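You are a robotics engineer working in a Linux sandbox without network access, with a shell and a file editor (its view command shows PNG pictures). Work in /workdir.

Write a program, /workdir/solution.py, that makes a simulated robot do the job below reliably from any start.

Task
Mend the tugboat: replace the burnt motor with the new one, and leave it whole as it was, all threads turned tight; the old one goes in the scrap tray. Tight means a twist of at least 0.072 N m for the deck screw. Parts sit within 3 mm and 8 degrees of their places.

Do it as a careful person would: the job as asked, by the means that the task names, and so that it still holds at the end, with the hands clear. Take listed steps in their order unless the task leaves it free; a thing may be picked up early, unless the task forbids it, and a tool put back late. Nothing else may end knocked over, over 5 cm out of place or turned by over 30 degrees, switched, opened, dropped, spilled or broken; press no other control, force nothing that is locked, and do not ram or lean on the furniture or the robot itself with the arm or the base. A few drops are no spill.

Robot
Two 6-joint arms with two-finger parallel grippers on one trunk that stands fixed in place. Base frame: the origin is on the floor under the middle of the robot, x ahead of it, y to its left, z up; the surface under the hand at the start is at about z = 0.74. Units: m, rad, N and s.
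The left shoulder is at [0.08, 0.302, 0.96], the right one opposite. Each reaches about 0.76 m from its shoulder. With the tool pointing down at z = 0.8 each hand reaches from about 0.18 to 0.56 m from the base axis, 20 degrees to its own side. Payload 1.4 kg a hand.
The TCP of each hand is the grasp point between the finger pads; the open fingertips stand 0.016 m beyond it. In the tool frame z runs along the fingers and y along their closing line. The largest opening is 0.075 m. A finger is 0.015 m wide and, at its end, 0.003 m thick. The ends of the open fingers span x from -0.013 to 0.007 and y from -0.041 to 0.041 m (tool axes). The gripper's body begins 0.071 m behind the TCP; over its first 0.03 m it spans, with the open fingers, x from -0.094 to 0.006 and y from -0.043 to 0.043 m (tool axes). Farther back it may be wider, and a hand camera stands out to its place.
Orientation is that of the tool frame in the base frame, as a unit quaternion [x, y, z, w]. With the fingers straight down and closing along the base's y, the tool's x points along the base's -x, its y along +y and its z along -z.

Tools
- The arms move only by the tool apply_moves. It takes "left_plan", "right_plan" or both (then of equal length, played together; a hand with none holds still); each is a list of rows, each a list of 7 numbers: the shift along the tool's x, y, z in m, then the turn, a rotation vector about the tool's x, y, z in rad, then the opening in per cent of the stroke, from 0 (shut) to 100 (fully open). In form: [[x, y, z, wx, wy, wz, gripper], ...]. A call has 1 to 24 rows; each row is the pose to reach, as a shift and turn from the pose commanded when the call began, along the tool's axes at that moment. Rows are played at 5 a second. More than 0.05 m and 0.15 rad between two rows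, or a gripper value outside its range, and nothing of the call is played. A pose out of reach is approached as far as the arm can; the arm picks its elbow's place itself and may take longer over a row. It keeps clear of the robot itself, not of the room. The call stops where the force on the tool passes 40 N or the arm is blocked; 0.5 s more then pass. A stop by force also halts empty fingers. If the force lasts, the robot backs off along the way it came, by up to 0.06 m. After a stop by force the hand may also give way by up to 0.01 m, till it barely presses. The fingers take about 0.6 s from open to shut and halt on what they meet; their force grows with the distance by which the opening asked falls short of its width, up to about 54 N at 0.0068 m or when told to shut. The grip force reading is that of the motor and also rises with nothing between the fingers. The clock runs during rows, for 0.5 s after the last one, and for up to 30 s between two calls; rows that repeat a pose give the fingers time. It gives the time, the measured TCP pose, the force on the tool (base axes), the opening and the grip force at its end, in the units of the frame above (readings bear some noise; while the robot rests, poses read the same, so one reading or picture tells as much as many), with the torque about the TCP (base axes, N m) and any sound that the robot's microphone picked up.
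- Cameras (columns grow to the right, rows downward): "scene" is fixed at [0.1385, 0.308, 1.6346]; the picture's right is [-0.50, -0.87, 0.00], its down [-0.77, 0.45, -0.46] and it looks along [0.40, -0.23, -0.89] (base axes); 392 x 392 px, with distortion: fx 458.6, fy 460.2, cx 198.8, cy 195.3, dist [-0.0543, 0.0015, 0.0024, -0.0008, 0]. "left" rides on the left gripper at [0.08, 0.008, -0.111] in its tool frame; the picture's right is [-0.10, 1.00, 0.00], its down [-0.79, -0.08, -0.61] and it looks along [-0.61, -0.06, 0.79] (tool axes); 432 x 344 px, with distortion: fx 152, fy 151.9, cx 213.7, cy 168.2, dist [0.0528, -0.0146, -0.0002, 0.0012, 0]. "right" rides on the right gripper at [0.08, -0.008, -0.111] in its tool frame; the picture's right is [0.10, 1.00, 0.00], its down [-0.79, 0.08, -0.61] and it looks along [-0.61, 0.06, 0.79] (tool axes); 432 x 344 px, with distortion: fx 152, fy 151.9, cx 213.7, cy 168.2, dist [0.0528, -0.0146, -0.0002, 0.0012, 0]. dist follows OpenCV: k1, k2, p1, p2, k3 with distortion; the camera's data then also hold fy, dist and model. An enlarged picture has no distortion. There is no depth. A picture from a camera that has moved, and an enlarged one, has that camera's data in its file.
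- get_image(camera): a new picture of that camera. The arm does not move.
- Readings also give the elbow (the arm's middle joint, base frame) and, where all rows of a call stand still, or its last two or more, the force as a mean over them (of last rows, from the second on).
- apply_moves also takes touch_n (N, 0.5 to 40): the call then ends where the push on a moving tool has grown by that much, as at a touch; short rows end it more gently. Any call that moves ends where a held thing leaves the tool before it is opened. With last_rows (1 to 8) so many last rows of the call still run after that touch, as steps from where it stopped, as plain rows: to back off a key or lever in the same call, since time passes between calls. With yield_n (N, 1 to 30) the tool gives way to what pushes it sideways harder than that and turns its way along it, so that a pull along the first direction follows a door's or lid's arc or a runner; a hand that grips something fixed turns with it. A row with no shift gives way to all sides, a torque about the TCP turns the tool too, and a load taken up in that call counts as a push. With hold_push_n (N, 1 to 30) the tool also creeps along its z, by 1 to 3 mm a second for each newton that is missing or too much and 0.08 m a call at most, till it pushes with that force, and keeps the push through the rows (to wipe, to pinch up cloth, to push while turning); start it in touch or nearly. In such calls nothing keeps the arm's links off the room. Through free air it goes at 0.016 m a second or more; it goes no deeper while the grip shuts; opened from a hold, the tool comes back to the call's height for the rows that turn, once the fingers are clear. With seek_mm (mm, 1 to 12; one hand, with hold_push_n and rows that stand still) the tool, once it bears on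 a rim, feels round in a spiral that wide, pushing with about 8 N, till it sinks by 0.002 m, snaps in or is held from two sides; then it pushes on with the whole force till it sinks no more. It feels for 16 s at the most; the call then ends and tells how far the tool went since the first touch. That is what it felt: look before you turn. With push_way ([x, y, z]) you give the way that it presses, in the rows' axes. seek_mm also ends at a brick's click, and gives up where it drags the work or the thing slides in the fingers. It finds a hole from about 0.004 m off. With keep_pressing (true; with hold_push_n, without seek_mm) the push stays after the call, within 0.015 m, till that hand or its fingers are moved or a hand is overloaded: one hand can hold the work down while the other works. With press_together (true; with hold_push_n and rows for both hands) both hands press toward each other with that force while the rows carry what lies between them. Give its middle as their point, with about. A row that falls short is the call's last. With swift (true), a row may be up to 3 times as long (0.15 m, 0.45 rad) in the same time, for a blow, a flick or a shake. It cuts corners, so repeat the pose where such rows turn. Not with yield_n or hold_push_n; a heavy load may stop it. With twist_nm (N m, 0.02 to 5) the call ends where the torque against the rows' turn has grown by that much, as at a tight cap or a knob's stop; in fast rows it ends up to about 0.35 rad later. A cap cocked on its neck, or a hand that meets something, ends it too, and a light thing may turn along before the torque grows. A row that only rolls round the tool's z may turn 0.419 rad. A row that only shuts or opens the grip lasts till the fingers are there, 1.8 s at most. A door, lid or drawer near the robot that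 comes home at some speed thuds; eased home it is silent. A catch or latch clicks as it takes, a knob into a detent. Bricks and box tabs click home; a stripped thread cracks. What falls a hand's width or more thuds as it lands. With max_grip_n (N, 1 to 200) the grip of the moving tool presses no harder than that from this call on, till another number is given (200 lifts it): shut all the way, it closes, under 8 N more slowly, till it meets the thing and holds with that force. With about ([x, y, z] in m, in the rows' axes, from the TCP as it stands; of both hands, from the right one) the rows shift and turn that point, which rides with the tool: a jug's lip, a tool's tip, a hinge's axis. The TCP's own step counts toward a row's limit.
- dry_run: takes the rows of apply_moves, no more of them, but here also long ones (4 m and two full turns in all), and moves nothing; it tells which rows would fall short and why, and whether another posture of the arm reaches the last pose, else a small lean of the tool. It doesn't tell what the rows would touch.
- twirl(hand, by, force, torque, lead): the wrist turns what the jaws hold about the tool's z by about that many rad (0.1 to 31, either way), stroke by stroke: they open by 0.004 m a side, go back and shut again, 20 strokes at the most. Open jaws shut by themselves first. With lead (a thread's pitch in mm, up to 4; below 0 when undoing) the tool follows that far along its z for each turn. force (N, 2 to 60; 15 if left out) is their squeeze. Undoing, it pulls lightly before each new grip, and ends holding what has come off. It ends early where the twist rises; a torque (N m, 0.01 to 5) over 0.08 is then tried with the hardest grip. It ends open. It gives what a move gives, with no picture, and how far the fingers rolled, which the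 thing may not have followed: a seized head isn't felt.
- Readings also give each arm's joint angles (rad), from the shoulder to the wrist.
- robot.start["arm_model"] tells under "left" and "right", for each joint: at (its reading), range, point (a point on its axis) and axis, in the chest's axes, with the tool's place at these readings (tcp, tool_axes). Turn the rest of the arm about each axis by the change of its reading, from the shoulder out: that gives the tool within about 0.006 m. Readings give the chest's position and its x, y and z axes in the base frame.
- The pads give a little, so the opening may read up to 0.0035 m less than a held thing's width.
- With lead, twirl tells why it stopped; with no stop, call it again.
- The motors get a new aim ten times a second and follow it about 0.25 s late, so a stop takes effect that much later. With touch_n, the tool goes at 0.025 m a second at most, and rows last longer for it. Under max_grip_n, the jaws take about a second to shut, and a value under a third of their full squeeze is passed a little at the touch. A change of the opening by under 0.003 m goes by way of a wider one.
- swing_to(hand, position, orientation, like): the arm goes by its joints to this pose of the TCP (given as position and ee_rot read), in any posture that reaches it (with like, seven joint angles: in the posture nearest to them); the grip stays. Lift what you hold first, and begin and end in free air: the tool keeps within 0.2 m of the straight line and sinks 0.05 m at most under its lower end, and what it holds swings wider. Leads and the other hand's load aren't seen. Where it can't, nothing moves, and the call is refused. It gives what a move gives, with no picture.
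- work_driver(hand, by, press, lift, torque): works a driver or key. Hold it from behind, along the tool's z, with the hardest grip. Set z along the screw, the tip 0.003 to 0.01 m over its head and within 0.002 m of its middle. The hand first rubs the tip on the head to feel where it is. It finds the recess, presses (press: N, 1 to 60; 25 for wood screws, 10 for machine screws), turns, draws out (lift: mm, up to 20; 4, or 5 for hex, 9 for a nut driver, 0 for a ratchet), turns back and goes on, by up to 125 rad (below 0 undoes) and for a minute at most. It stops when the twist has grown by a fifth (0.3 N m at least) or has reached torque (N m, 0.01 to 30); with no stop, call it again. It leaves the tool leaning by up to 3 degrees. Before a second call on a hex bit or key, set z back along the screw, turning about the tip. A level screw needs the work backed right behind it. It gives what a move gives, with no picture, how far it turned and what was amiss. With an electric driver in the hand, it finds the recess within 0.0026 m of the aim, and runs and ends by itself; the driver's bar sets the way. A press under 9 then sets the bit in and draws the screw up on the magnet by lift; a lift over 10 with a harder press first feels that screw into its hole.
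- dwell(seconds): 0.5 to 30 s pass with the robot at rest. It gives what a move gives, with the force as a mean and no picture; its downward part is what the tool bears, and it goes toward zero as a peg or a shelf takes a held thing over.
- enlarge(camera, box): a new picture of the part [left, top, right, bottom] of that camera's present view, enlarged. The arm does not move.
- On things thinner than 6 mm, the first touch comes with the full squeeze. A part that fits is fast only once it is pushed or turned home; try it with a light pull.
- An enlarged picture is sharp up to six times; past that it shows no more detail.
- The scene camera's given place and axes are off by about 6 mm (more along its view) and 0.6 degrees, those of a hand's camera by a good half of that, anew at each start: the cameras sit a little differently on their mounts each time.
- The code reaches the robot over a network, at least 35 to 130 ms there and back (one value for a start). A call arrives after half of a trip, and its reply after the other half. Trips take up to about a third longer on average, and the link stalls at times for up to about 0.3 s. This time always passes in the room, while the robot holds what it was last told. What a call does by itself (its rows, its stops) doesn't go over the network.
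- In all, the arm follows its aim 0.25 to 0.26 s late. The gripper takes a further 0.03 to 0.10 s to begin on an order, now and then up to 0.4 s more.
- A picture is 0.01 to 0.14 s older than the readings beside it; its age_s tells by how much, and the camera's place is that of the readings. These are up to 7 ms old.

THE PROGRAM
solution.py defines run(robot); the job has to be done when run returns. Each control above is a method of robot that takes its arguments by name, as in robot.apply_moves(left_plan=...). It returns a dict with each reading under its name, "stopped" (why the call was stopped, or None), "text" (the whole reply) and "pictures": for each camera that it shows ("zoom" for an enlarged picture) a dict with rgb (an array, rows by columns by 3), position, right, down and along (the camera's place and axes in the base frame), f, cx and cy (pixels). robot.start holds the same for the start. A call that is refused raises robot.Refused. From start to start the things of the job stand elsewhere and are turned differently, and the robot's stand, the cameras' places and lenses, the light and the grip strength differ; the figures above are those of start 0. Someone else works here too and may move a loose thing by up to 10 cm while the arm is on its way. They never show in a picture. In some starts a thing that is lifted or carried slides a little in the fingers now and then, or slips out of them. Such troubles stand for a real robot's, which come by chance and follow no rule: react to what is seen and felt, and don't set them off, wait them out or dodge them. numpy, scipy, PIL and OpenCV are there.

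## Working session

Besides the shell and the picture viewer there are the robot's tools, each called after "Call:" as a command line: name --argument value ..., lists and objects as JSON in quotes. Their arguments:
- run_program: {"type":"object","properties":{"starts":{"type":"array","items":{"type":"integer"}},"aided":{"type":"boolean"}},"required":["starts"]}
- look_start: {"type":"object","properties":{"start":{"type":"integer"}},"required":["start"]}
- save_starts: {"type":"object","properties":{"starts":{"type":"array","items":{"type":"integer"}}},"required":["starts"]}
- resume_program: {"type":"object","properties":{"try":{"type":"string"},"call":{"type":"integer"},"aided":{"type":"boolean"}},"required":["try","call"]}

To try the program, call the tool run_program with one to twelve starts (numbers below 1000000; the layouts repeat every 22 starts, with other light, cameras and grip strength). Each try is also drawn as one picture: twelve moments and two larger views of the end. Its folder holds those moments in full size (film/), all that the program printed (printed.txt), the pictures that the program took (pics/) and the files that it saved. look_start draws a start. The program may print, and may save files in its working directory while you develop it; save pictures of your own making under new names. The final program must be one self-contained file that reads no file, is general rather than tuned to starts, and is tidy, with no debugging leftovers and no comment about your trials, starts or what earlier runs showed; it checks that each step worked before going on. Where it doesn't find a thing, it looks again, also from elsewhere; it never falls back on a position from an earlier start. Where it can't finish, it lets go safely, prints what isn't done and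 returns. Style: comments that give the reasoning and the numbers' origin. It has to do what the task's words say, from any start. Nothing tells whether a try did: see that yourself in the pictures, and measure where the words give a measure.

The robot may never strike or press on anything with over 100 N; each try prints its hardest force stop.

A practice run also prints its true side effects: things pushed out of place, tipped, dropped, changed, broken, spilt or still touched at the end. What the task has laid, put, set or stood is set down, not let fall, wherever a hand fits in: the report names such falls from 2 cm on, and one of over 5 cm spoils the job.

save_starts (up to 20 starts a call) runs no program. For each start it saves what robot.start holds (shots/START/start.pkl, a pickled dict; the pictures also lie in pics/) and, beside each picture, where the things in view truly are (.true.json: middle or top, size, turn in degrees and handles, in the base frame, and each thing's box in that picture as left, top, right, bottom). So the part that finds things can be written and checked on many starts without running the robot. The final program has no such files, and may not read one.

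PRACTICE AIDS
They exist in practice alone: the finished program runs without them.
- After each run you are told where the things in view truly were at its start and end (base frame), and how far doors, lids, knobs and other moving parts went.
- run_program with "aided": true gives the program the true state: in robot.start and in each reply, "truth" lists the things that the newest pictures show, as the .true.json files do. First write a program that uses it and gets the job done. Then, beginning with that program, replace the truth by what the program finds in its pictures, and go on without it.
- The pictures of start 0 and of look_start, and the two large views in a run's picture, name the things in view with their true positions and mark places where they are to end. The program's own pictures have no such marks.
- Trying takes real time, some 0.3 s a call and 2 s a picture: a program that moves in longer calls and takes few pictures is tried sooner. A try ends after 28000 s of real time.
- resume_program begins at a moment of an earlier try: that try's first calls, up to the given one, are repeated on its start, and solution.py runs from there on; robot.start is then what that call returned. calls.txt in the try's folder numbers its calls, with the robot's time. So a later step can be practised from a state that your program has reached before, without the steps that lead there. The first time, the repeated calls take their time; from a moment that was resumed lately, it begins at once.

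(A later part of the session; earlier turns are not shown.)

```bash
cd /workdir; cat dev/src/e_bench.py
```

```text
# ------------------------------------------------------------------------------------------------------------- bench

Viewpoint = namedtuple('Viewpoint', 'camera screens')


class Chart:
    """The table from above, in square cells: which have been seen, and which of those show the bare mat."""
    CELL = 3.
    PLACES = np.mgrid[-290:350:CELL, -480:380:CELL, 0:1][..., 0].transpose(1, 2, 0)

    def __init__(self):
        self.seen, self.bare = np.zeros((2, *self.PLACES.shape[:2]), bool)

    def cells(self, points):
        cells = np.round((points[..., :2] - self.PLACES[0, 0, :2]) / self.CELL).astype(int)
        return tuple(np.moveaxis(cells.clip(0, np.array(self.seen.shape) - 1), -1, 0))

    def cover(self, corners, grow=0.):
        """The cells under a convex thing, grown by so many mm."""
        outline = cv2.convexHull(np.column_stack(self.cells(corners)[::-1]).astype('i4'))
        cells = cv2.fillConvexPoly(np.zeros(self.seen.shape, 'u1'), outline, 1)
        return self.distance(cells == 0) <= grow

    def distance(self, cells):
        """For each of these cells, how far the nearest other one is, in mm."""
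        return self.CELL * cv2.distanceTransform(cells.astype('u1'), cv2.DIST_L2, 5).clip(0, 999)

    def add(self, view, known):
        """Enter what a view shows between the known bodies. Returns the cells in which it shows something else."""
        places = self.PLACES.reshape(-1, 3)
        shown = view.shows(places + .5 * UP, known, 4).reshape(self.seen.shape)
        shown &= unit(view.camera[:3, 3] - self.PLACES)[..., 2] > .4  # a flatter look smears things too much
        sample = shown & (self.bare | ~self.seen) & (np.linalg.norm(self.PLACES, axis=2) < 300)
        if sample.sum() < 200:
            return np.zeros_like(shown)
        colour = view.sample(view.pixels(self.PLACES))
        tint = colour / (colour.sum(2, keepdims=True) + 1)  # a shadow leaves the tint as it is
        other = np.linalg.norm(tint - np.median(tint[sample], axis=0), axis=2) > .05
        other = cv2.medianBlur(other.astype('u1'), 3) > 0
        self.seen |= shown
        self.bare[shown] = ~other[shown]
        return shown & other

    def spots(self, cells, width, count):
        """The places where a patch of about this width stands out most from its surroundings."""
        core, round_it = (cv2.GaussianBlur(cells.astype('f4'), (0, 0), width / self.CELL * k) for k in (.3, .8))
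        merit = core - 1.5 * round_it
        peaks = (merit == cv2.dilate(merit, np.ones((int(width / self.CELL) | 1,) * 2, 'u1'))) & (merit > .08)
        return self.PLACES[peaks][np.argsort(-merit[peaks])][:count]


class Bench:
    """What is known of the things on the table, how to find them, and how to move among them."""
    RESTS = {'left': ((270, 430, 980), 30), 'right': ((260, -300, 980), 0)}  # base frame; out of the other arm's way
    HULL_PLAY = (1, 1, .2, .002, .002, .015)  # in the stand's chocks
    LIKENESS = .58  # share of a thing's edges that have to show; look-alikes stay under a half

    def __init__(self, robot):
        self.link = Link(robot)
        self.left, self.right = Arm(self.link, 'left'), Arm(self.link, 'right')
        self.scene, self.chart = Lens(self.link, 'scene'), Chart()
        self.hull = None  # its pose, once the stand is found
        self.fitted = {'wheelhouse', 'deck', 'clip', 'burnt motor'}
        self.loose = {}  # poses of the things that lie on the table
        self.out = {self.left, self.right}  # arms that are neither at rest nor holding the boat

    def boat(self):
        closed = 'deck' in self.fitted
        parts = sorted(self.fitted & {'deck', 'wheelhouse'} if closed else self.fitted)
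        return Body(CLOSED_HULL if closed else OPEN_HULL, self.hull, self.HULL_PLAY,
                    [(SHAPES[name], HOME[name]) for name in parts])

    def known(self, without=()):
        fixed = [] if self.hull is None else [Body(STAND, np.eye(4)), self.boat()]
        return fixed + [Body(SHAPES[name], T) for name, T in self.loose.items() if name not in without]

    def screens(self, camera_arm=None):
        """What of the robot may stand in a camera's way."""
        return [body for arm in (self.left, self.right) if arm is not camera_arm
                for body in (*arm.screens(), arm.limbs())]

    def look(self, arm):
        """Measure the hand's pose against the stand and the boat. Returns whether that worked."""
        stand, boat, *others = self.known()
        view = arm.shoot(np.r_[STAND.corners, gunwale(60)], 6 + 2 * arm.unsure, self.screens(arm) + others)
        if arm.learn(view, [stand, boat]):
            self.hull = boat.T
            return True
        return False

    # Moving

    def heights(self, without=()):
        """How high the things on the table may reach, for each cell of the chart."""
        bare, heights = self.chart.bare.copy(), np.zeros(self.chart.bare.shape)
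        for body in self.known():
            bare |= self.chart.cover(apply(body.T, body.shape.corners), 15)
        for body in self.known(without):
            for shape, T in body.riders:
                for solid in shape.solids:
                    corners = apply(body.T @ T, solid.corners)
                    top = corners[:, 2].max() * self.chart.cover(corners, 3)
                    if shape is TRAY:
                        top[self.chart.cover(apply(body.T, TRAY_FLOOR))] = TRAY_FLOOR[0, 2]
                    heights = np.maximum(heights, top)
        # Other things count as tall as the screwdriver's handle; behind the boat they may rise like the leaflet.
        leaflet = 2.7 * self.chart.distance(~bare) * (self.chart.PLACES[..., 0] > 60)
        other = ~bare & (self.chart.seen | (leaflet > 0))
        return np.maximum(heights, cv2.dilate(other * leaflet.clip(34, 280), np.ones((3, 3))))

    def clearance(self, T, points, heights):
        points = apply(T, points)
        return (points[:, 2] - heights[self.chart.cells(points)]).min()

    def travel(self, arm, goal, opening=None):
        """Go to a pose by the joints, as low as clears everything, so that a part that slips out does not fall far."""
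        for other in self.out - {arm}:
            self.rest(other)
        self.out.add(arm)
        self.swing(arm, goal, opening)

    def swing(self, arm, goal, opening=None):
        arm.opening, arm.trim = arm.opening if opening is None else opening, np.zeros(3)
        start, end = arm.planned, arm.joints(goal)[0]
        if arm.chain.margin(end) < 0:
            raise Failed(f'the {arm.name} arm does not reach')
        heights, points = self.heights(), arm.outline()
        needed = min(14, *(self.clearance(T, points, heights) - 2 for T in (arm.aim, goal)))
        s = np.linspace(0, 1, 60)[:, None]
        for lift in (0, .04, .08, .12, .17, .23, .3, .4, .5):  # rad at the shoulder, taken back at the wrist
            path = start + (end - start) * (s if lift == 0 else ((s - .12) / .76).clip(0, 1))
            path += lift * (np.minimum(s, 1 - s) / .18).clip(0, 1) * [0, -1, 0, 1, 0, 0]
            poses = [arm.pose_at(q) for q in path.clip(*(arm.chain.range + [.01, -.01]).T)]
            if min(self.clearance(T, points, heights) for T in poses) > needed:
                break
        else:
            raise Failed(f'there is no clear way for the {arm.name} hand')
        rows = [arm.aim]
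        for T, following in zip(poses, poses[1:]):
            if (np.array(miss(rows[-1], following)) > ((16, 5) if arm.load else (30, 7))).any():
                rows.append(T)
        if 'cut short' in arm.follow(rows[1:] + [goal] * 2) and miss(arm.true, goal)[0] > 30:
            raise Failed(f'the {arm.name} arm was stopped on its way')

    def rest(self, arm):
        place, yaw = self.RESTS[arm.name]
        self.out.discard(arm)
        self.swing(arm, inv(self.link.stand) @ pose(place, down(yaw)))

    # Finding

    def scene_view(self):
        """The table in the scene camera, whose pose is corrected by the stand where that shows."""
        expected, screens = inv(self.link.stand) @ self.scene.pose, self.screens()
        if self.hull is not None and not self.scene.checked:
            bodies = self.known()[:2]
            view = self.scene.shoot(expected, STAND.corners, 40, screens)
            view.swing_camera(bodies, 25 * view.f / np.linalg.norm(expected[:3, 3]))
            view.fit(bodies, np.diag([6, 6, 6, .01, .01, .01]) ** 2, expected=expected)
            if bodies[0].share > .6:
                expected, self.scene.pose, self.scene.checked = view.camera, self.link.stand @ view.camera, True
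        return self.scene.shoot(expected, box((-260, 260), (-400, 300), (0,)), 0, screens)

    def lookout(self, arm, place):
        """A pose from which the hand's camera sees this place just short of the fingertips, from 260 mm above it."""
        way = np.asarray(place, float) - apply(inv(self.link.stand), arm.chain.points[0])[:2]
        for pitch in (25, 15, 35, 5, 45, 55):
            ray = np.r_[unit(way) * np.tan(np.radians(pitch + 15)), -1]
            axes = down(np.degrees(np.arctan2(way[1], way[0])), pitch)
            T = tool_at(np.r_[place, 0] - 260 * ray, axes, arm.eye[:3, 3])
            if arm.margin(T) > .05 and (self.hull is None or self.clearance(T, arm.outline(), self.heights()) > 15):
                return T
        return None

    def views(self):
        """Wide views of the table and the lenses that took them: first those for which no arm has to move."""
        for arm in self.out:
            yield arm.lens, arm.shoot(screens=self.screens(arm))
        yield self.scene, self.scene_view()
        for arm, place in ((self.left, (-110, 60)), (self.left, (110, 60)),
                           (self.right, (-110, -200)), (self.right, (110, -200))):
            T = self.lookout(arm, place)
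            if T is not None:
                self.travel(arm, T)
                if self.hull is not None:
                    self.look(arm)
                yield arm.lens, arm.shoot(screens=self.screens(arm))
        for arm in list(self.out):
            self.rest(arm)
        yield self.scene, self.scene_view()

    def match(self, lens, view, shape, T, reach, yaws, known, riders=()):
        """Fit a shape that lies within reach mm of T, in an enlarged part of a view. Returns its share and pose."""
        corners = apply(T, shape.corners)
        if len(yaws) > 9:  # it may be turned any way
            corners = post(*T[:2, 3], np.linalg.norm(shape.corners[:, :2], axis=1).max(), 0, corners[:, 2].max())
        view = lens.shoot(view.camera, corners, reach + 4, [*view.screens, *known])
        # Where a hand's own pose is in doubt, the thing may seem to float or to lean.
        doubt = max([1] + [.7 * arm.unsure for arm in (self.left, self.right) if arm.lens is lens])
        body = Body(shape, T, (8, 8, .5 + doubt, .01 + doubt / 300, .01 + doubt / 300, .2), riders)
        view.place_body(body, reach, yaws)
        view.fit([body], spans=(12, 8, 5, 3, 2) if doubt > 3 else (6, 4, 3, 2))
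        return body.share * (body.seen > .4 * len(body.edges(view.camera[:3, 3]))), body.T

    def search(self, shape, places, reach, riders=()):
        """The pose of a shape that stands near one of the places that a view suggests, or None if no view shows it."""
        for lens, view in self.views():
            known, best = self.known(), (0, None)
            for place in places(view):
                start = level(*place[:2], -shape.corners[:, 2].min())
                share, T = self.match(lens, view, shape, start, reach, range(0, 360, 8), known, riders)
                if share > best[0] and not any(body.hides(T[None, :3, 3] * [1, 1, 0] + 2 * UP, T[:3, 3] + 99 * UP, 0)[0]
                                               for body in known if body.shape is not TRAY):
                    best = share, T
                if best[0] > .75:
                    break
            if best[0] > self.LIKENESS:
                return best[1]
        return None

    def find(self, name):
        """Look for a loose thing among the unexplained patches of about its size."""
        shape, before = SHAPES[name], self.loose.pop(name, np.eye(4))
        width = np.sqrt(np.ptp(shape.corners[:, :2], axis=0).prod())

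        def patches(view):
            return view.on_level(view.pixels(self.chart.spots(self.chart.add(view, self.known()), width, 5)), 10)
        T = self.search(shape, patches, 8 + .35 * width)
        if T is None:
            raise Failed(f'the {name} is not to be seen standing on the table')
        turned = name in ('wheelhouse', 'clip') and abs(heading(inv(before) @ T)) > 90  # their ends look alike
        self.loose[name] = level(*T[:2, 3], -shape.corners[:, 2].min(), heading(T) + 180 * turned)

    def locate(self, arm, name, reach):
        """Measure a loose thing afresh with a hand's camera. Returns whether it is within reach mm of where it was."""
        T, view = self.loose[name], Viewpoint(arm.true @ arm.eye, arm.screens() + self.screens(arm))
        start = level(*T[:3, 3], heading(T))
        share, T = self.match(arm.lens, view, SHAPES[name], start, reach, range(-16, 17, 8), self.known([name]))
        if share > self.LIKENESS:
            self.loose[name] = level(*T[:3, 3], heading(T))
        return share > self.LIKENESS

    def find_stand(self):
        """Look for the boat under the largest blue patches, one of which is the roof of its wheelhouse."""
        def roofs(view):
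            tint = view.smooth / (view.smooth.sum(2, keepdims=True) + 30)
            blue = (tint[..., 2] > tint[..., 1] + .06) & (tint[..., 2] > tint[..., 0] + .12)
            _, _, sizes, middles = cv2.connectedComponentsWithStats(blue.astype('u1'))
            places = view.on_level(middles[1:][np.argsort(-sizes[1:, cv2.CC_STAT_AREA])[:8]], 84)
            return places[np.linalg.norm(places[:, :2], axis=1) < 300]
        riders = [(CLOSED_HULL, np.eye(4)), (DECK, HOME['deck']), (WHEELHOUSE, HOME['wheelhouse'])]
        T = self.search(STAND, roofs, 45, riders)
        if T is None:
            raise Failed('the boat is not to be seen')
        found = level(*T[:2, 3], 0, heading(T))
        self.link.stand, self.hull = self.link.stand @ found, np.eye(4)
        for arm in (self.left, self.right):
            arm.aim = inv(found) @ arm.aim

    def survey(self):
        """Chart the table round the stand, looking from more places while over a tenth of it is unseen."""
        near = self.chart.cover(box((-200, 200), (-300, 240), (0,))) & ~self.chart.cover(STAND.corners, 45)
        for _, view in self.views():
            self.chart.add(view, self.known())
            if self.chart.seen[near].mean() > .9:
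                break
```

```bash
cd /workdir; cat dev/src/f_parts.py
```

```text
# ------------------------------------------------------------------------------------------------- handling the parts

class Grip:
    """One way to hold a part: the fingertips' place on it, the hand's yaw and pitch, and its width there."""

    def __init__(self, place, yaw, pitch, width, opening, force, in_boat=True, skew=0):
        self.place, self.width, self.opening, self.force, self.in_boat = place, width, opening, force, in_boat
        self.skew, self.pose = skew, tool_at(place, down(yaw + skew, pitch))  # of the tool, in the part's frame


def motor_grips():
    """Across the can, aft of the cradle's tabs, or (on the table only) from end to end. The tips clear the ground.

    Far out the hand has to lean along the arm, however the motor lies; a skew grip then serves to bring it nearer.
    """
    for pitch, yaw in product((0, -10, 10, 20, -20, 30, 40, 48), (90, -90, 0, 180)):
        z = -4 + 4 * abs(np.sin(np.radians(pitch)))
        if yaw % 180 == 0:
            yield Grip((0, 6, z), yaw, pitch, 37, 52, 15, False)
            continue
        yield Grip((0, 3.5, z), yaw, pitch, 19.3, 32, 25, -10 <= pitch <= 20 if yaw == 90 else 10 <= pitch <= 30)
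        for skew in (15, -15, 28, -28, 40, -40) if pitch >= 30 else ():
            yield Grip((0, 0, z), yaw, pitch, 19.3, 46, 25, False, skew)


# The first grips of the snap-fit parts leave room for the right hand on the bow.
GRIPS = {'wheelhouse': [Grip((0, -10, 17), yaw, pitch, 39, 54, 30)
                        for yaw, pitch in product((90, -90), (-20, -10, -30, 0, 15, 30))],
         'deck': [Grip((*FUNNEL, 23), yaw, pitch, 20, 36, 30)
                  for yaw, pitch in product((0, -30, 30, -60, 60, 90, -90), (20, 30, 5))],
         'clip': [Grip((0, 0, 9), yaw, pitch, 26.4, 36, 20) for yaw, pitch in product((90, -90), (0, -10, 10, 20))],
         'new motor': list(motor_grips()), 'burnt motor': list(motor_grips())}
# Where on the hull, and with what lean, the right hand keeps the boat down while these parts are pulled.
SNAP_FITS = {'wheelhouse': ((0, -57, 52), 55), 'clip': ((-2, -31, 50), 62)}


def backed(T, distance):
    """The tool pose drawn back along its fingers."""
    return T @ pose((0, 0, -distance))


class Handler(Bench):
    """Takes parts off the boat, lays them down, picks them up and puts them on."""
    HOVER = 50  # above a part's grip or seat: where the hand arrives, clear of everything on the boat
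    holding = None  # the right hand's pose while it keeps the boat down

    def aim_at(self, arm, goal):
        """Come down in stages to a pose in the air near the boat, which may depend on what the looks show."""
        for _ in range(3):
            way = between(arm.aim, raised(goal(), 16), 10) + [raised(goal(), dz) for dz in (13, 10, 10)]
            arm.follow(way, free=False)
            seen = self.look(arm)
            arm.creep(raised(goal(), 5))
            arm.creep(goal())
            if seen and np.linalg.norm(arm.astray[:2]) < 1.5:
                return
        if not seen:
            raise Failed(f'the {arm.name} hand does not make out the boat')

    def hold_boat(self, place, lean):
        """Press the right hand's shut fingertips on the boat, leaning far over to leave room for the left hand."""
        arm = self.right
        choices = [tool_at(apply(self.hull, place), down(yaw, lean) @ rot(UP * np.pi / 2)) for yaw in (55, 45, 65)]
        T = next((T for T in choices if arm.margin(T, raised(T, 45)) > .05), None)
        if T is None:
            raise Failed('the right hand does not reach the boat')
        self.out.discard(arm)
        self.swing(arm, backed(raised(T, 30), 25), 0)
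        self.look(arm)
        self.aim_at(arm, lambda: raised(T, 10))
        arm.move(raised(T, -2), 3, free=False)
        arm.press(8)
        self.holding = T
        arm.press(22, 8)

    def release_boat(self):
        if self.holding is not None:
            T, self.holding = self.holding, None
            self.right.follow([raised(T, z) for z in (0, 5, 10, 17)] + [backed(raised(T, 25), d) for d in (0, 12, 25)])
            self.rest(self.right)

    def close_on(self, arm, name, grip, where):
        """Shut the fingers on a part that stands at this pose. Returns whether they hold it."""
        arm.jaws(0, grip.force)
        extra = arm.gap - grip.width
        if not -3.5 < extra < (13 if grip.skew else 3.5):
            arm.jaws(grip.opening)
            return False
        # The fingers bring it to their middle and turn it their way, but for 3 degrees to each mm of extra width.
        T = inv(arm.true) @ where @ level(yaw=grip.skew - np.clip(grip.skew, -3 * abs(extra), 3 * abs(extra)))
        T[1, 3] -= apply(T, grip.place)[1]
        arm.load, arm.grip = (name, T), grip
        return True

    def check_load(self, arm):
        """Measure how the part sits in the fingers; it may have slid down."""
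        name, T = arm.load
        shape, best = SHAPES[name], .5
        view = arm.lens.shoot(arm.eye, apply(T, shape.corners), 12, [Body(hand_shape(arm.gap), np.eye(4))])
        for tilt, sink in product((0, .12, -.12), (0, 3, 6)):
            guess = tool_at(TIP - sink * arm.true[2, :3], rot([0, tilt, 0])) @ T
            body = Body(shape, guess, (1.5, 1.5, 1.5, .04, .04, .06))
            view.fit([body], spans=(14, 9, 6, 4, 3, 2))
            if body.share > best:
                best, arm.load = body.share + .03, (name, body.T)
            if best > .78:
                break

    def rise(self, arm, height=30):
        arm.follow([raised(arm.aim, dz) for dz in (3, 6, 10, 15, *np.linspace(22, height, 3), height)])

    # Choosing grips and places

    def ease(self, arm, grip, T, heights=None):
        """The arm's joint margin for a part at T, or -1 if the hand would touch something there."""
        tool = T @ (inv(arm.load[1]) if arm.load and grip is arm.grip else grip.pose)
        if heights is not None and self.clearance(tool, hand_points(grip.opening), heights) < 0:
            return -1
        return arm.margin(tool, raised(tool, self.HOVER if heights is None else 36))

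    def home_ways(self, name):
        """The grips with which the left hand can work on a part at its place in the boat."""
        ways = [(self.left, grip) for grip in GRIPS[name] if grip.in_boat]
        ways = [way for way in ways if self.ease(*way, HOME[name]) > .03]
        if not ways:
            raise Failed(f'the left hand does not reach the place of the {name}')
        return ways

    def takers(self, name, T, ways):
        """Those of the ways in which a loose part at T can be taken: straight grips and well bent arms first."""
        heights = self.heights([name])
        eases = {way: self.ease(*way, T, heights) for way in ways}
        return sorted((way for way in ways if eases[way] > .05),
                      key=lambda way: abs(way[1].skew) / 100 - min(eases[way], .2))

    def parking(self, name, arm, grip, ways):
        """A pose on the bare mat, near the boat, where this arm and grip can lay a part for one of the ways."""
        shape, heights, free = SHAPES[name], self.heights([name]), self.chart.bare.copy()
        for body in self.known([name]):
            free &= ~self.chart.cover(apply(body.T, body.shape.corners), 0 if body.shape is STAND else 22)
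        room = self.chart.distance(free)
        points = np.r_[shape.corners, box((-18, 0, 18), (-18, 0, 18), (0,)) + grip.place]
        turns = range(-150, 181, 30) if 'motor' in name else (0, 20, -20, 45, -45, 90, -90)
        spots = [(np.hypot(x + 40, y - 40) + abs(turn), x, y, turn)
                 for x, y, turn in product(range(-190, 150, 16), range(-300, 250, 16), turns)
                 if room[self.chart.cells(np.array([x, y]))] > 20]
        for _, x, y, turn in sorted(spots):
            T = level(x, y, -shape.corners[:, 2].min(), turn)
            if (room[self.chart.cells(apply(T, points))].min() > 14 and self.ease(arm, grip, T, heights) > .12
                    and any(self.ease(*way, T, heights) > .12 for way in ways)):
                return T
        return None

    def tray_spot(self, arm, grip):
        """A pose in the scrap tray, as near its middle as may be, where this arm and grip can lay the burnt motor."""
        tray, heights = self.loose['scrap tray'], self.heights(['burnt motor'])
        inward = unit((apply(inv(self.link.stand), arm.chain.points[0]) - tray[:3, 3]) * [1, 1, 0])
        for shift, turn in product((0, 16), range(0, 360, 20)):
            T = level(*(tray[:2, 3] + shift * inward[:2]), TRAY_FLOOR[0, 2] + 7.5, turn)
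            if self.ease(arm, grip, T, heights) > .08:
                return T
        return None

    # On the table

    def lay_down(self, arm, T):
        """Lower the load from just above until it stands at T, let go and rise."""
        name, G = arm.load[0], inv(arm.load[1])
        arm.follow(between(arm.aim, raised(T @ G, 9), 7) + between(raised(T @ G, 9), T @ G, 2), free=False)
        for _ in range(5):
            before = arm.true[2, 3]
            arm.press(5, 5)
            if before - arm.true[2, 3] < .6:
                break
        self.loose[name], arm.load = level(*(arm.true @ inv(G))[:2, 3], T[2, 3], heading(arm.true @ inv(G))), None
        arm.jaws(arm.grip.opening)
        self.rise(arm, 36)

    def park(self, arm, ways):
        """Lay the load on the mat, where it can be taken again in one of these ways."""
        name, chosen = arm.load[0], None
        for _ in range(5):
            T = self.parking(name, arm, arm.grip, ways)
            if T is None:
                raise Failed(f'there is no room to put the {name} down')
            if chosen is not None and miss(T, chosen)[0] < 35 and miss(T, chosen)[1] < 25:
                break
            chosen = T
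            self.travel(arm, raised(T @ inv(arm.load[1]), 35))
            self.check_load(arm)
            self.look(arm)
            self.chart.add(arm.shoot(screens=self.screens(arm)), self.known())
        arm.move(raised(T @ inv(arm.load[1]), 35))
        self.lay_down(arm, T)

    def pick_up(self, name, arm, grip):
        """Take a loose part, unless it turns out to lie elsewhere; then its new place is noted."""
        def goal(height=0):
            return raised(self.loose[name] @ grip.pose, height)
        self.travel(arm, goal(36), grip.opening)
        self.look(arm)
        if not self.locate(arm, name, 16):
            return self.find(name)
        if self.ease(arm, grip, self.loose[name], self.heights([name])) < .02:
            return None
        arm.move(goal(32), 8)
        arm.creep(goal(24))
        if not self.locate(arm, name, 6):
            return self.find(name)
        arm.creep(goal(14))
        arm.creep(goal())
        if self.close_on(arm, name, grip, self.loose[name]):
            del self.loose[name]
        self.rise(arm, 36)
        return self.check_load(arm) if arm.load else self.find(name)

    def fetch(self, name, wanted):
        """Get a part into a hand in one of the ways that wanted() lists, laying it elsewhere first if need be."""
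        for _ in range(10):
            ways, arm = wanted(), next((arm for arm in (self.left, self.right) if arm.load), None)
            if arm and (arm, arm.grip) in ways:
                return arm
            if arm:
                self.park(arm, ways)
                continue
            way = next(iter(self.takers(name, self.loose[name], ways)), None)
            if way is None:
                others = self.takers(name, self.loose[name], list(product((self.left, self.right), GRIPS[name])))
                way = next((way for way in others if self.parking(name, *way, ways) is not None), None)
            if way is None:
                raise Failed(f'neither hand can take the {name} where it lies')
            self.pick_up(name, *way)
        raise Failed(f'the {name} could not be picked up')

    def scrap(self):
        """Lay the burnt motor in the scrap tray; where the left hand does not reach that, the right one takes over."""
        def wanted():
            holder = [(arm, arm.grip) for arm in (self.left, self.right) if arm.load]
            return ([way for way in holder if self.tray_spot(*way) is not None]
                    or [way for way in product((self.left, self.right), GRIPS['burnt motor'])
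                        if way[1].opening < 40 and self.tray_spot(*way) is not None])
        for _ in range(5):
            arm = self.fetch('burnt motor', wanted)
            T = self.tray_spot(arm, arm.grip)
            self.travel(arm, raised(T @ inv(arm.load[1]), 40))
            self.check_load(arm)
            before = self.loose['scrap tray']
            self.look(arm)
            if not self.locate(arm, 'scrap tray', 16):
                self.find('scrap tray')
            elif miss(before, self.loose['scrap tray'])[0] < 8:
                return self.lay_down(arm, pose(self.loose['scrap tray'][:3, 3] - before[:3, 3]) @ T)
        raise Failed('the scrap tray does not stay where it is')

    # On the boat

    def take_off(self, name, hold=None, seat=None):
        """Pull a part straight up off the boat with the left hand; hold says where the right one keeps the boat."""
        (arm, grip), seat = self.home_ways(name)[0], HOME[name] if seat is None else seat

        def goal(height=0):
            return raised(self.hull @ seat @ grip.pose, height)
        self.travel(arm, goal(self.HOVER), grip.opening)
        self.look(arm)
        if hold:
            self.hold_boat(*hold)
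        for _ in range(3):
            self.aim_at(arm, lambda: goal(24))
            arm.creep(goal(), 5)
            if self.close_on(arm, name, grip, self.hull @ seat):
                break
            self.rise(arm, 40)
        else:
            raise Failed(f'the fingers do not get hold of the {name}')
        self.fitted.remove(name)
        # The snap fits let go at 10 to 12 N.
        if hold and not any('pop' in arm.press(-force, 4 - force) or arm.true[2, 3] > goal(6)[2, 3]
                            for force in (8, 12, 16, 20, 24)):
            raise Failed(f'the {name} does not come off')
        arm.follow(between(arm.aim, goal(14), 3) + [goal(height) for height in (19, 25, 31, 38, 38)], free=False)
        self.release_boat()
        self.check_load(arm)
        self.look(arm)

    def seat_of(self, arm, name):
        """The pose in the hull of a part that is at or near its place, by a hand's camera; None if it isn't seen."""
        others = [(SHAPES[n], HOME[n]) for n in self.fitted - {name} if name != 'wheelhouse' or n == 'deck']
        screens = [*arm.screens(), *self.screens(arm), Body(CLOSED_HULL, self.hull, riders=others)]
        start, best = self.hull @ HOME[name], (.45, None)
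        view = arm.shoot(apply(start, SHAPES[name].corners), 14, screens)
        for height in (0, 4, 8):
            body = Body(SHAPES[name], raised(start, height), (2, 2, 2, .08, .08, .08))
            view.fit([body], spans=(14, 9, 6, 4, 3, 2))
            if body.share > best[0]:
                best = body.share + .05, inv(self.hull) @ body.T
        return best[1]

    def put_on(self, name):
        """Lower the load into its place, press it home and let go; one that stays high is lifted and tried again.

        Returns whether it was heard to snap in.
        """
        arm, clear = self.left, 10 if 'motor' in name else 16  # mm above its seat at which it begins to enter

        def goal(height=0):
            return raised(self.hull @ HOME[name], height) @ inv(arm.load[1])
        self.travel(arm, goal(self.HOVER - 5))
        for _ in range(5):
            self.look(arm)
            self.check_load(arm)
            self.aim_at(arm, lambda: goal(clear + 3))
            arm.creep(goal(clear - 3), 2)
            heard, force = arm.move(goal(), 2, free=False), 0
            self.note('down', name)
            while force < (24 if name in SNAP_FITS and 'snap' not in heard else 8):
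                heard += arm.press(force + 4, force)
                force += 4
            arm.press(2, force)
            if 'snap' in heard:
                break
            self.look(arm)
            self.check_load(arm)
            self.note('pressed', name, difference(self.hull @ HOME[name], arm.true @ arm.load[1]))
            if arm.true[2, 3] < goal(2)[2, 3]:
                break
            self.rise(arm, 36)
        else:
            raise Failed(f'the {name} does not go into its place')
        arm.load = None
        arm.jaws(arm.grip.opening)
        self.fitted.add(name)
        self.rise(arm, 40)
        return 'snap' in heard
```

```bash
cd /workdir; cat dev/src/g_job.py; cat dev/devrun.py; cat dev/dbg.py
```

```text
# ------------------------------------------------------------------------------------------------------------ the job

class Job(Handler):
    SCREW_PITCH = 20  # degrees of lean that keep the fingers' slanted backs off the funnel
    SCREW_OPENING = 20  # clear of the 8 mm head and of the deck's rim, 15 mm from the aft screw
    SCREW_POINT = TIP + (3, 0, 0)  # of the leaning fingertips, the part that comes lowest
    THREAD = 1800  # degrees from free to seated: 4 mm of thread with a pitch of 0.8 mm
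    FULL_GRIP = 200  # lifts the limit on the grip

    def __init__(self, robot):
        super().__init__(robot)
        self.seated = {}  # how high each screw's head was seen before it was undone

    def begin(self):
        for arm in (self.right, self.left):
            self.rest(arm)
        self.find_stand()
        for arm in (self.right, self.left):
            arm.calibrate()
        self.survey()
        for name in ('scrap tray', 'new motor'):
            self.find(name)

    # Screws

    def on_screw(self, screw, yaw, z):
        return tool_at(apply(self.hull, (*SCREWS[screw], z)), down(yaw, self.SCREW_PITCH), self.SCREW_POINT)

    def stroke_range(self, screw):
        """The yaws between which the left hand can turn about a screw, at most 150 degrees apart."""
        good = [yaw for yaw in range(-120, 91, 5) if self.left.margin(self.on_screw(screw, yaw, 56)) > .1]
        runs = np.split(good, np.flatnonzero(np.diff(good) > 5) + 1)
        best = max(runs, key=len)
        if len(best) < 13:
            raise Failed(f'the left hand cannot turn the {screw} screw')
        spare = max(0, np.ptp(best) - 150) / 2
        return best[0] + spare, best[-1] - spare

    def reach_screw(self, screw):
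        """Bring the left hand over a screw. Returns the yaws between which it will turn."""
        low, high = self.stroke_range(screw)
        self.travel(self.left, self.on_screw(screw, high, 95), self.SCREW_OPENING)
        self.look(self.left)
        self.left.move(self.on_screw(screw, high, 68), 10)
        return low, high

    def arc(self, screw, start, end, z, step=8.):
        count = int(np.ceil(abs(end - start) / step))
        return [self.on_screw(screw, yaw, z) for yaw in np.linspace(start, end, 1 + count)[1:]]

    def hop(self, screw, yaw):
        """Lift the open fingers clear of the head and turn them to this yaw."""
        arm = self.left
        now = np.degrees(np.arctan2(-arm.aim[0, 1], arm.aim[1, 1]))
        poses = [self.on_screw(screw, now, z) for z in (58, 64, 66) if z > apply(arm.aim, self.SCREW_POINT)[2]]
        arm.follow(poses + self.arc(screw, now, yaw, 66, 19) + [self.on_screw(screw, yaw, 63)], swift=True)

    def stroke(self, screw, start, end, z, force, look):
        """Go down round a screw's head, grip, turn while pressing down, and let go.

        Returns the angle by which the fingers turned while they held it, and the twist against them at the end.
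        """
        arm = self.left
        self.hop(screw, start)
        if look:
            self.look(arm)
        arm.follow([self.on_screw(screw, start, z + dz) for dz in (6, 3, 1, 0, 0)], free=False)
        arm.jaws(0, force)
        before, turned, twist = arm.true, 0, 0
        if 6 < arm.gap < 10:
            z = min(z + 1, apply(before, self.SCREW_POINT)[2])
            arm.follow(self.arc(screw, start, end, z), 4.5, free=False)
            turned, twist = abs(np.degrees(difference(before, arm.true)[5])), arm.value('torque')[2]
        self.note('turned', screw, turned, twist)
        arm.jaws(self.SCREW_OPENING)
        return turned, twist

    def head_height(self, screw, yaw):
        """How high a screw's head is: where the line of sight to it passes the screw's axis. None if it isn't seen."""
        arm, axis = self.left, np.array(SCREWS[screw])
        for turn in (0, -25, -50):
            self.hop(screw, yaw + turn)
            self.look(arm)
            cap = Body(SCREW_CAP, self.hull @ level(*axis, 57), (1, 1, 0, 0, 0, 0))
            view = arm.shoot(cap.T[:3, 3], 14)
            view.place_body(cap, 5)
            view.fit([cap], spans=(6, 4, 3, 2))
            eye, place = apply(inv(self.hull), [view.camera[:3, 3], cap.T[:3, 3]])
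            ray = place - eye
            nearest = eye + ray * ((axis - eye[:2]) @ ray[:2]) / (ray[:2] @ ray[:2])
            self.note('head', screw, cap.share, nearest)
            if cap.share > .4 and np.linalg.norm(nearest[:2] - axis) < 2.5:
                return nearest[2]
        raise Failed(f'the {screw} screw is not to be seen in its hole')

    def undo(self, screw):
        """Turn a screw out of its thread; it stays standing in the deck's hole, its head 4 mm higher."""
        low, high = self.reach_screw(screw)
        self.seated[screw], turned, angle, needed = self.head_height(screw, high), 0, 1, self.THREAD + 100
        for count in range(60):
            force = self.FULL_GRIP if turned < 200 else 25
            angle, _ = self.stroke(screw, low, high, 53, force, count % 4 == 0 or not angle)
            turned += angle
            if turned > needed:
                short = self.seated[screw] + 4 - self.head_height(screw, high)
                if short < 1.3:  # about twice the camera's error
                    return self.rise(self.left)
                needed = turned + min(short, 4) / 4 * self.THREAD
                if needed > 3 * self.THREAD:
                    break
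        raise Failed(f'the {screw} screw does not come loose')

    def tighten(self, screw):
        """Run a screw in and go on until the pads slip on its head under the full grip.

        They slip at about 0.19 N m, well over the 0.072 asked for and short of what strips the thread. Friction in the
        joints shows in the torque too, so the twist is taken as its rise over the strokes in which the screw ran free.
        """
        low, high = self.reach_screw(screw)
        turned, angle, free, twists = 0, 1, [], []
        for count in range(60):
            force = 25 if turned < .75 * self.THREAD else self.FULL_GRIP
            z = max(53, 55.5 - 4 * turned / self.THREAD)
            angle, torque = self.stroke(screw, high, low, z, force, count % 4 == 0 or not angle)
            turned += angle
            if angle and force < self.FULL_GRIP:
                free.append(torque)
            elif angle:
                twists.append(torque - np.median(free))
            # One reading may be some 0.04 N m off, so two have to agree, unless the first is well clear of that.
            tight = sum(twist > .1 for twist in twists) > 1 or max(twists[:-1], default=0) > .15
            if tight or turned > 2.5 * self.THREAD:
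                break
        if not tight or self.head_height(screw, high) > self.seated[screw] + 2:
            raise Failed(f'the {screw} screw does not go tight')
        self.rise(self.left)

    # Parts

    def remove(self, name):
        if name in self.fitted:
            self.take_off(name, SNAP_FITS.get(name))
            self.park(self.left, [(self.left, self.left.grip)])

    def scrap_motor(self):
        if 'burnt motor' in self.fitted:
            self.take_off('burnt motor')
        self.scrap()

    def install(self, name):
        """Fetch a part and put it on; take it off again as long as it does not sit within 3 mm and 8 degrees."""
        for _ in range(4):
            if name not in self.fitted:
                self.fetch(name, lambda: self.home_ways(name))
                if self.put_on(name):
                    return
            self.look(self.left)
            seat = self.seat_of(self.left, name)
            self.note('seat', name, seat is not None and difference(HOME[name], seat))
            if seat is None:
                raise Failed(f'the {name} is not to be seen in its place')
            if (np.array(miss(seat, HOME[name])) < (2.7, 7)).all():
                return
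            self.take_off(name, None, seat)
        raise Failed(f'the {name} does not sit in its place')

    def note(self, *a):
        pass

    def steps(self):
        return [('find the boat, the tray and the new motor', self.begin),
                ('take the wheelhouse off', lambda: self.remove('wheelhouse')),
                ('undo the aft screw', lambda: self.undo('aft')),
                ('undo the fore screw', lambda: self.undo('fore')),
                ('take the deck off', lambda: self.remove('deck')),
                ('take the clip off', lambda: self.remove('clip')),
                ('put the burnt motor in the scrap tray', self.scrap_motor),
                ('put the new motor in', lambda: self.install('new motor')),
                ('put the clip on', lambda: self.install('clip')),
                ('put the deck on', lambda: self.install('deck')),
                ('tighten the aft screw', lambda: self.tighten('aft')),
                ('tighten the fore screw', lambda: self.tighten('fore')),
                ('put the wheelhouse on', lambda: self.install('wheelhouse')),
                ('move the hands clear', lambda: self.rest(self.left))]
"""development wrapper: logs, overlays, snapshots"""
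from dbg import *
import traceback, os
TIMES=[]
class Spy:
    def __init__(s,robot,n=0): s.r=robot; s.start=robot.start; s.n=n; s.truth={}; s.Refused=robot.Refused; s.note(robot.start); s.pics=0
    def note(s,r):
        T=r.get('truth') or []
        for name in {t['name'] for t in T if 'centre' in t}: s.truth[name]=[dict(t,at=s.n) for t in T if t['name']==name and 'centre' in t]
    def __getattr__(s,name):
        f=getattr(s.r,name)
        def g(**k):
            t=time.time(); r=f(**k); s.note(r); TIMES.append((name,len(k.get('left_plan') or k.get('right_plan') or ()),time.time()-t,r.get('clock'),list(r.get('pictures') or ())))
            s.pics+=name in('enlarge','get_image'); s.n+=1
            for l in r['text'].split('\n'):
                if any(w in l for w in ('heard','out of reach','would meet','stopped','left the')): print(f'   #{s.n} ! {l[:200]}')
            return r
        return g
J=None; K=[0]; DEPTH=[0]
def spy(): return J.link.robot
def origin():
    p=J.link.stand[:2,3]; return np.r_[np.round((p-[15,26])/50)*50+[15,26],740]
DATA=[]
def rec(s,r,*a,**k): DATA.append((s.name,s.chain,s.command,s.read,s.q,s.value('force'),s.value('torque'),k.get('free',True)))
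def where(*names):
    for n,ts in spy().truth.items():
        if any(x in n for x in names):
            for t in sorted(ts,key=lambda t:t['centre'][1]):
                print(f"   T@{t['at']}",n,1000*np.array(t['centre'])-origin(),'yaw',t['yaw'],'tilt',t['tilt'],np.array(t['foot_top_z'])*1000-740)
def state(arm,tag=''):
    print(f'   #{spy().n} {tag} {arm.name} tip',apply(arm.true,TIP),'off',fmt(difference(arm.aim,arm.true)),'F',np.array(arm.value('force')),'M',np.round(arm.value('torque'),2).tolist(),'gap %.1f ff %.1f'%(arm.gap,arm.value('finger_force')))
def hook(cls,name,after):
    f=getattr(cls,name)
    def g(s,*a,**k):
        r=f(s,*a,**k); after(s,r,*a,**k); return r
    setattr(cls,name,g)
def trace(cls,*names):
    for name in names:
        if not hasattr(cls,name): continue
        def mk(f,name):
            def g(s,*a,**k):
                print(f'#{spy().n} '+'.'*DEPTH[0]+name,*[x.name if isinstance(x,Arm) else fT(x) if getattr(x,"shape",0)==(4,4) else x for x in a if not callable(x) and not isinstance(x,list)])
                DEPTH[0]+=1
                try: return f(s,*a,**k)
                finally: DEPTH[0]-=1
            return g
        setattr(cls,name,mk(getattr(cls,name),name))
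def onfit(v,r,bodies,*a,**k):
    K[0]+=1; txt=' '.join(f'{b.matched}/{b.seen}' for b in bodies)
    cv2.imwrite(f'v{K[0]:03d}.jpg',draw(v,bodies,1.5,f'v{K[0]} #{spy().n} {txt}')[:,:,::-1],[1,88])
    pickle.dump((v.rgb,v.f,v.centre,v.camera,[b.T for b in bodies]),open(f'v{K[0]:03d}.pkl','wb'))
    print(f'      v{K[0]} {txt} cam',fmt(r[0]),'body',fT(bodies[-1].T))
OUT=sys.stdout
def say(*a): print(*a,file=OUT); print(*a)
Grip.__repr__=lambda g:f'Grip(place {np.round(g.place,1)} {fT(g.pose)} w{g.width} skew{g.skew})'
def install():
    sys.stdout=open('log.txt','w',buffering=1)
    hook(View,'fit',onfit); hook(Arm,'press',lambda s,r,*a,**k: state(s,f'press{a}')); hook(Job,'check_load',lambda s,r,a,*b,**k: (print('   load',a.load and fT(inv(a.load[1]))),where('hull',a.load[0] if a.load else 'hull')))
    hook(Arm,'calibrate',lambda s,r: print('   eye',s.name,s.eye[:3,3]))
    hook(Arm,'jaws',lambda s,r,*a,**k: state(s,'jaws'))
    hook(Arm,'move',lambda s,r,*a,**k: state(s,'move'))
    
    trace(Job,'travel','rest','find','find_stand','survey','hold_boat','release_boat','take_off','park','lay_down','pick_up','put_on','undo','tighten','check_load','scrap','fetch')
    def note(s,*a):
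        a=[fmt(x) if getattr(x,'shape',0)==(6,) else round(float(x),2) if isinstance(x,float) else x for x in a]
        state(s.left,'NOTE '+' '.join(map(str,a)))
        if a[0] in('turned','head'): where('deck screw')
        if a[0] in('seat','pressed'): where('hull',a[1])
    Job.note=note
def snapshot(tag):
    r=J.link.robot; J.link.robot=None
    pickle.dump((J,r.n,r.truth),open(f'snap_{tag}.pkl','wb')); J.link.robot=r
    say(f'SNAP {tag} at call {r.n} pics {r.pics} clock',J.link.reading.get('clock'))
def start(robot):
    global J
    install(); J=Job(Spy(robot)); return J
def resume(robot,run,tag):
    global J
    install(); J,n,truth=pickle.load(open(f'/workdir/runs/{run}/snap_{tag}.pkl','rb')); J.link.robot=Spy(robot,n); J.link.robot.truth=truth
    J.__dict__.setdefault('seated',{'aft':55.5,'fore':55.5})
    return J
def steps(first=0,last=99):
    try:
        for k,(text,f) in enumerate(J.steps()):
            if first<=k<=last:
                print('=====',k,text); f(); snapshot(k)
                where('hull','deck','wheelhouse','motor','clip','scrap')
        return True
    except Exception as e: traceback.print_exc(file=sys.stdout); say('FAIL',repr(e)); snapshot('fail')
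    finally: chartpic(); pickle.dump(TIMES,open('times.pkl','wb'))
def chartpic():
    h=J.heights(); save(cv2.resize(np.dstack([np.clip(h*2.5,0,255),J.chart.bare*120,~J.chart.seen*150]).astype('u1')[::-1,::-1],None,fx=2,fy=2,interpolation=0),'chart.png')

def zoom(arm,points,margin,name,b=None,k=1.5):
    v=arm.shoot(points,margin); im=cv2.resize(v.rgb,None,fx=k,fy=k,interpolation=cv2.INTER_CUBIC)
    save(tile([im,draw(v,b,k,name)],2) if b else im,name+'.png'); pickle.dump((v.rgb,v.f,v.centre,v.camera,J.hull,arm.true),open(name+'.pkl','wb')); return v
import sys; sys.path.insert(0,'/workdir/dev')
import tug, numpy as np, cv2, pickle, time, copy
from tug import *
np.set_printoptions(precision=1, suppress=True, linewidth=170)
def draw(v,bodies,s=2,text=''):
    im=cv2.resize(v.rgb,None,fx=s,fy=s,interpolation=cv2.INTER_CUBIC)
    for b in bodies:
        P,goal,n,w=v.matches(b,bodies,2); u=v.pixels(apply(b.T,P))
        for x,g in zip(u,(w>0)&(np.abs(((goal-u)*n).sum(1))<1.5)):
            cv2.circle(im,tuple(int(round(16*((a+.5)*s-.5))) for a in x),14,(0,255,255) if g else (255,0,0),-1,cv2.LINE_AA,4)
    cv2.putText(im,text,(4,im.shape[0]-6),0,.5,(255,0,255),1,cv2.LINE_AA)
    return im
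def fmt(e): return '(%.1f %.1f %.1f | %.1f %.1f %.1f)'%(*e[:3],*np.degrees(e[3:]))
def fT(T): return fmt(difference(np.eye(4),T))
def tile(ims,cols):
    h=max(i.shape[0] for i in ims);w=max(i.shape[1] for i in ims);rows=(len(ims)+cols-1)//cols
    W=np.zeros((h*rows,w*cols,3),np.uint8)
    for k,i in enumerate(ims): W[h*(k//cols):h*(k//cols)+i.shape[0],w*(k%cols):w*(k%cols)+i.shape[1]]=i
    return W
def save(im,name='/workdir/dev/a.png'): cv2.imwrite(name,np.ascontiguousarray(im[:,:,::-1]))
```

```bash
cd /workdir; cat dev/offline.py; cat dev/plan_test.py; cat dev/mont.py; ls runs | tail -30; df -h /workdir | tail -1
```

```text
"""fake robot from a saved start: enlarge is emulated by resampling the start picture"""
import sys,pickle,json; sys.path.insert(0,'/workdir/dev')
import numpy as np, cv2
class Fake:
    def __init__(s,n):
        s.start=pickle.load(open(f'/workdir/shots/{n}/start.pkl','rb')); s.truth={}; s.n=0
        for c in ('scene','left','right'):
            for t in json.load(open(f'/workdir/shots/{n}/pics/000_{c}.true.json'))['things']:
                if 'centre' in t: s.truth[t['name']]=t
    def enlarge(s,camera,box):
        s.n+=1
        p=s.start['pictures'][camera]; h,w=p['rgb'].shape[:2]; k=w/(box[2]-box[0])
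        K=np.array([[p['f'],0,p['cx']],[0,p['fy'],p['cy']],[0,0,1]]); N=np.array([[p['f']*k,0,(p['cx']-box[0])*k],[0,p['f']*k,(p['cy']-box[1])*k],[0,0,1]])
        m=cv2.initUndistortRectifyMap(K,p['dist'],None,N,(w,h),cv2.CV_32FC1)
        return {'pictures':{'zoom':dict(rgb=cv2.remap(p['rgb'],*m,cv2.INTER_CUBIC),f=N[0,0],cx=N[0,2],cy=N[1,2])}}

import tug
from tug import *
class Kin(Fake):
    """perfect arms, no physics"""
    class Refused(Exception): pass
    def __init__(s,n):
        super().__init__(n); s.r=dict(s.start); s.rows=0; s.log=[]
        s.chain={a:Chain(s.start['arm_model'][a],pose((0,0,960))) for a in('left','right')}
    def apply_moves(s,left_plan=None,right_plan=None,**k):
        r=dict(s.r,text='',stopped=None)
        for a,plan in(('left',left_plan),('right',right_plan)):
            if plan is None: continue
            assert 1<=len(plan)<=24; s.rows+=len(plan)+3
            T0=pose(1000*np.array(r[a+'_position']),Rotation.from_quat(r[a+'_ee_rot']).as_matrix()); q=np.array(r[a+'_joint angles'])[Chain.USED]; P=T0
            for row in plan:
                T=T0@pose(1000*np.array(row[:3]),rot(row[3:6])); m=miss(P,T); P=T
                assert m[0]<58 and m[1]<11,m
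                q2=s.chain[a].solve(T,q)
                if q2 is None: r['text']='out of reach'; print('OUT OF REACH'); break
                q=q2
            r[a+'_position']=T[:3,3]/1000; r[a+'_ee_rot']=Rotation.from_matrix(T[:3,:3]).as_quat(); r[a+'_joint angles']=np.insert(q,2,0); r[a+'_finger_gap']=row[6]*.00075
        s.r=r; return r
def stub(J,f):
    """replace the vision by the truth"""
    b=1000*np.array(f.truth['tugboat hull']['centre'][:2])
    def place(n,z):
        t=f.truth[n]; return level(*(1000*np.array(t['centre'][:2])-b),z,t['yaw']-90)
    def find_stand():
        old=J.link.stand; J.link.stand=level(*b,740); J.hull=np.eye(4)
        for a in(J.left,J.right): a.aim=inv(J.link.stand)@old@a.aim
    def survey():
        c=J.chart; c.seen[:]=True; c.bare[:]=True
        c.bare&=~c.cover(apply(place('cross screwdriver',0),box((-17,17),(-102,102),(0,))),5)
        c.bare&=~c.cover(box((75,145),(159,249),(0,)),3)
        c.bare&=~c.cover(box((max(190,place('new motor',0)[0,3]+35),400),(-230,230),(0,)))
    def find(n):
        if n=='new motor' and n not in J.loose: J.loose[n]=place(n,7.5)@level(0,-4.2,0)
        if n=='scrap tray': J.loose[n]=place(n,0)@level(yaw=90)
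    J.find_stand,J.survey,J.find=find_stand,survey,find
    J.look=lambda *a,**k:True
    J.locate=lambda *a,**k:True
    J.check_load=lambda *a,**k:True
    J.chart.add=lambda *a:None
    for a in(J.left,J.right):
        a.calibrate=lambda:None; a.shoot=lambda *a,**k:None
    def close_on(arm,name,grip,where):
        arm.jaws(grip.width); arm.load,arm.grip=(name,inv(arm.true)@where),grip; return True
    J.close_on=close_on
    J.offset=lambda *a:(0,0)
    for a in(J.left,J.right): a.press=lambda *a,**k:'pop snap'
from dbg import *
from offline import *
import traceback
from multiprocessing import Pool
def one(S):
    f=Kin(S); J=Job(f); stub(J,f); t=time.time(); out=f'{S}: '
    J.undo=J.tighten=lambda s: J.stroke_range(s); J.seat_of=lambda a,n: HOME[n]
    J.notes=[]
    ld=J.lay_down
    def lay(arm,T,*a,**k): J.notes.append(f'{arm.name[0]}:{arm.load[0][:5]}({T[0,3]:.0f},{T[1,3]:.0f},{heading(T):.0f})'); return ld(arm,T,*a,**k)
    J.lay_down=lay
    pu=J.pick_up
    def pick(name,arm,grip): J.notes.append(f'{arm.name[0]}^{name[:5]}{GRIPS[name].index(grip)}'); return pu(name,arm,grip)
    J.pick_up=pick
    try:
        for text,g in J.steps(): g()
    except Exception as e: out+=f'FAIL at {text}: {e!r} '+(traceback.format_exc() if not isinstance(e,Failed) else '')
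    return out+' '.join(str(n if isinstance(n,str) else [int(x) for x in n]) for n in J.notes)+f' rows {f.rows} {time.time()-t:.0f}s'
if __name__=='__main__':
    for r in Pool(2).imap(one,[int(a) for a in sys.argv[1:]] or range(22)): print(r)
import sys
from PIL import Image, ImageDraw
def mont(files,out,cols=4,scale=1.0):
    ims=[Image.open(f).convert('RGB') for f in files]
    ims=[i.resize((int(i.width*scale),int(i.height*scale)),Image.LANCZOS) if scale!=1 else i for i in ims]
    w=max(i.width for i in ims);h=max(i.height for i in ims)
    rows=(len(ims)+cols-1)//cols
    W=Image.new('RGB',(w*cols,h*rows))
    for k,i in enumerate(ims):
        W.paste(i,(w*(k%cols),h*(k//cols)))
        ImageDraw.Draw(W).text((w*(k%cols)+3,h*(k//cols)+3),'/'.join(files[k].split('/')[-3::2]),fill=(255,0,255))
    W.save(out)
if __name__=='__main__':
    mont(sys.argv[4:],sys.argv[1],int(sys.argv[2]),float(sys.argv[3]))
037_start3
037_start4
037_start5
037_start8
037_start9
038_start6
039_start6
040_start0
040_start2
040_start7
041_start6
042_start0
042_start1
042_start11
042_start12
042_start13
042_start2
042_start3
042_start4
042_start5
042_start7
042_start8
042_start9
043_start1
044_start1
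045_start1
046_start0
046_start15
046_start8
046_start9
/dev/vda        252G  3.7G   78G   5% /
```

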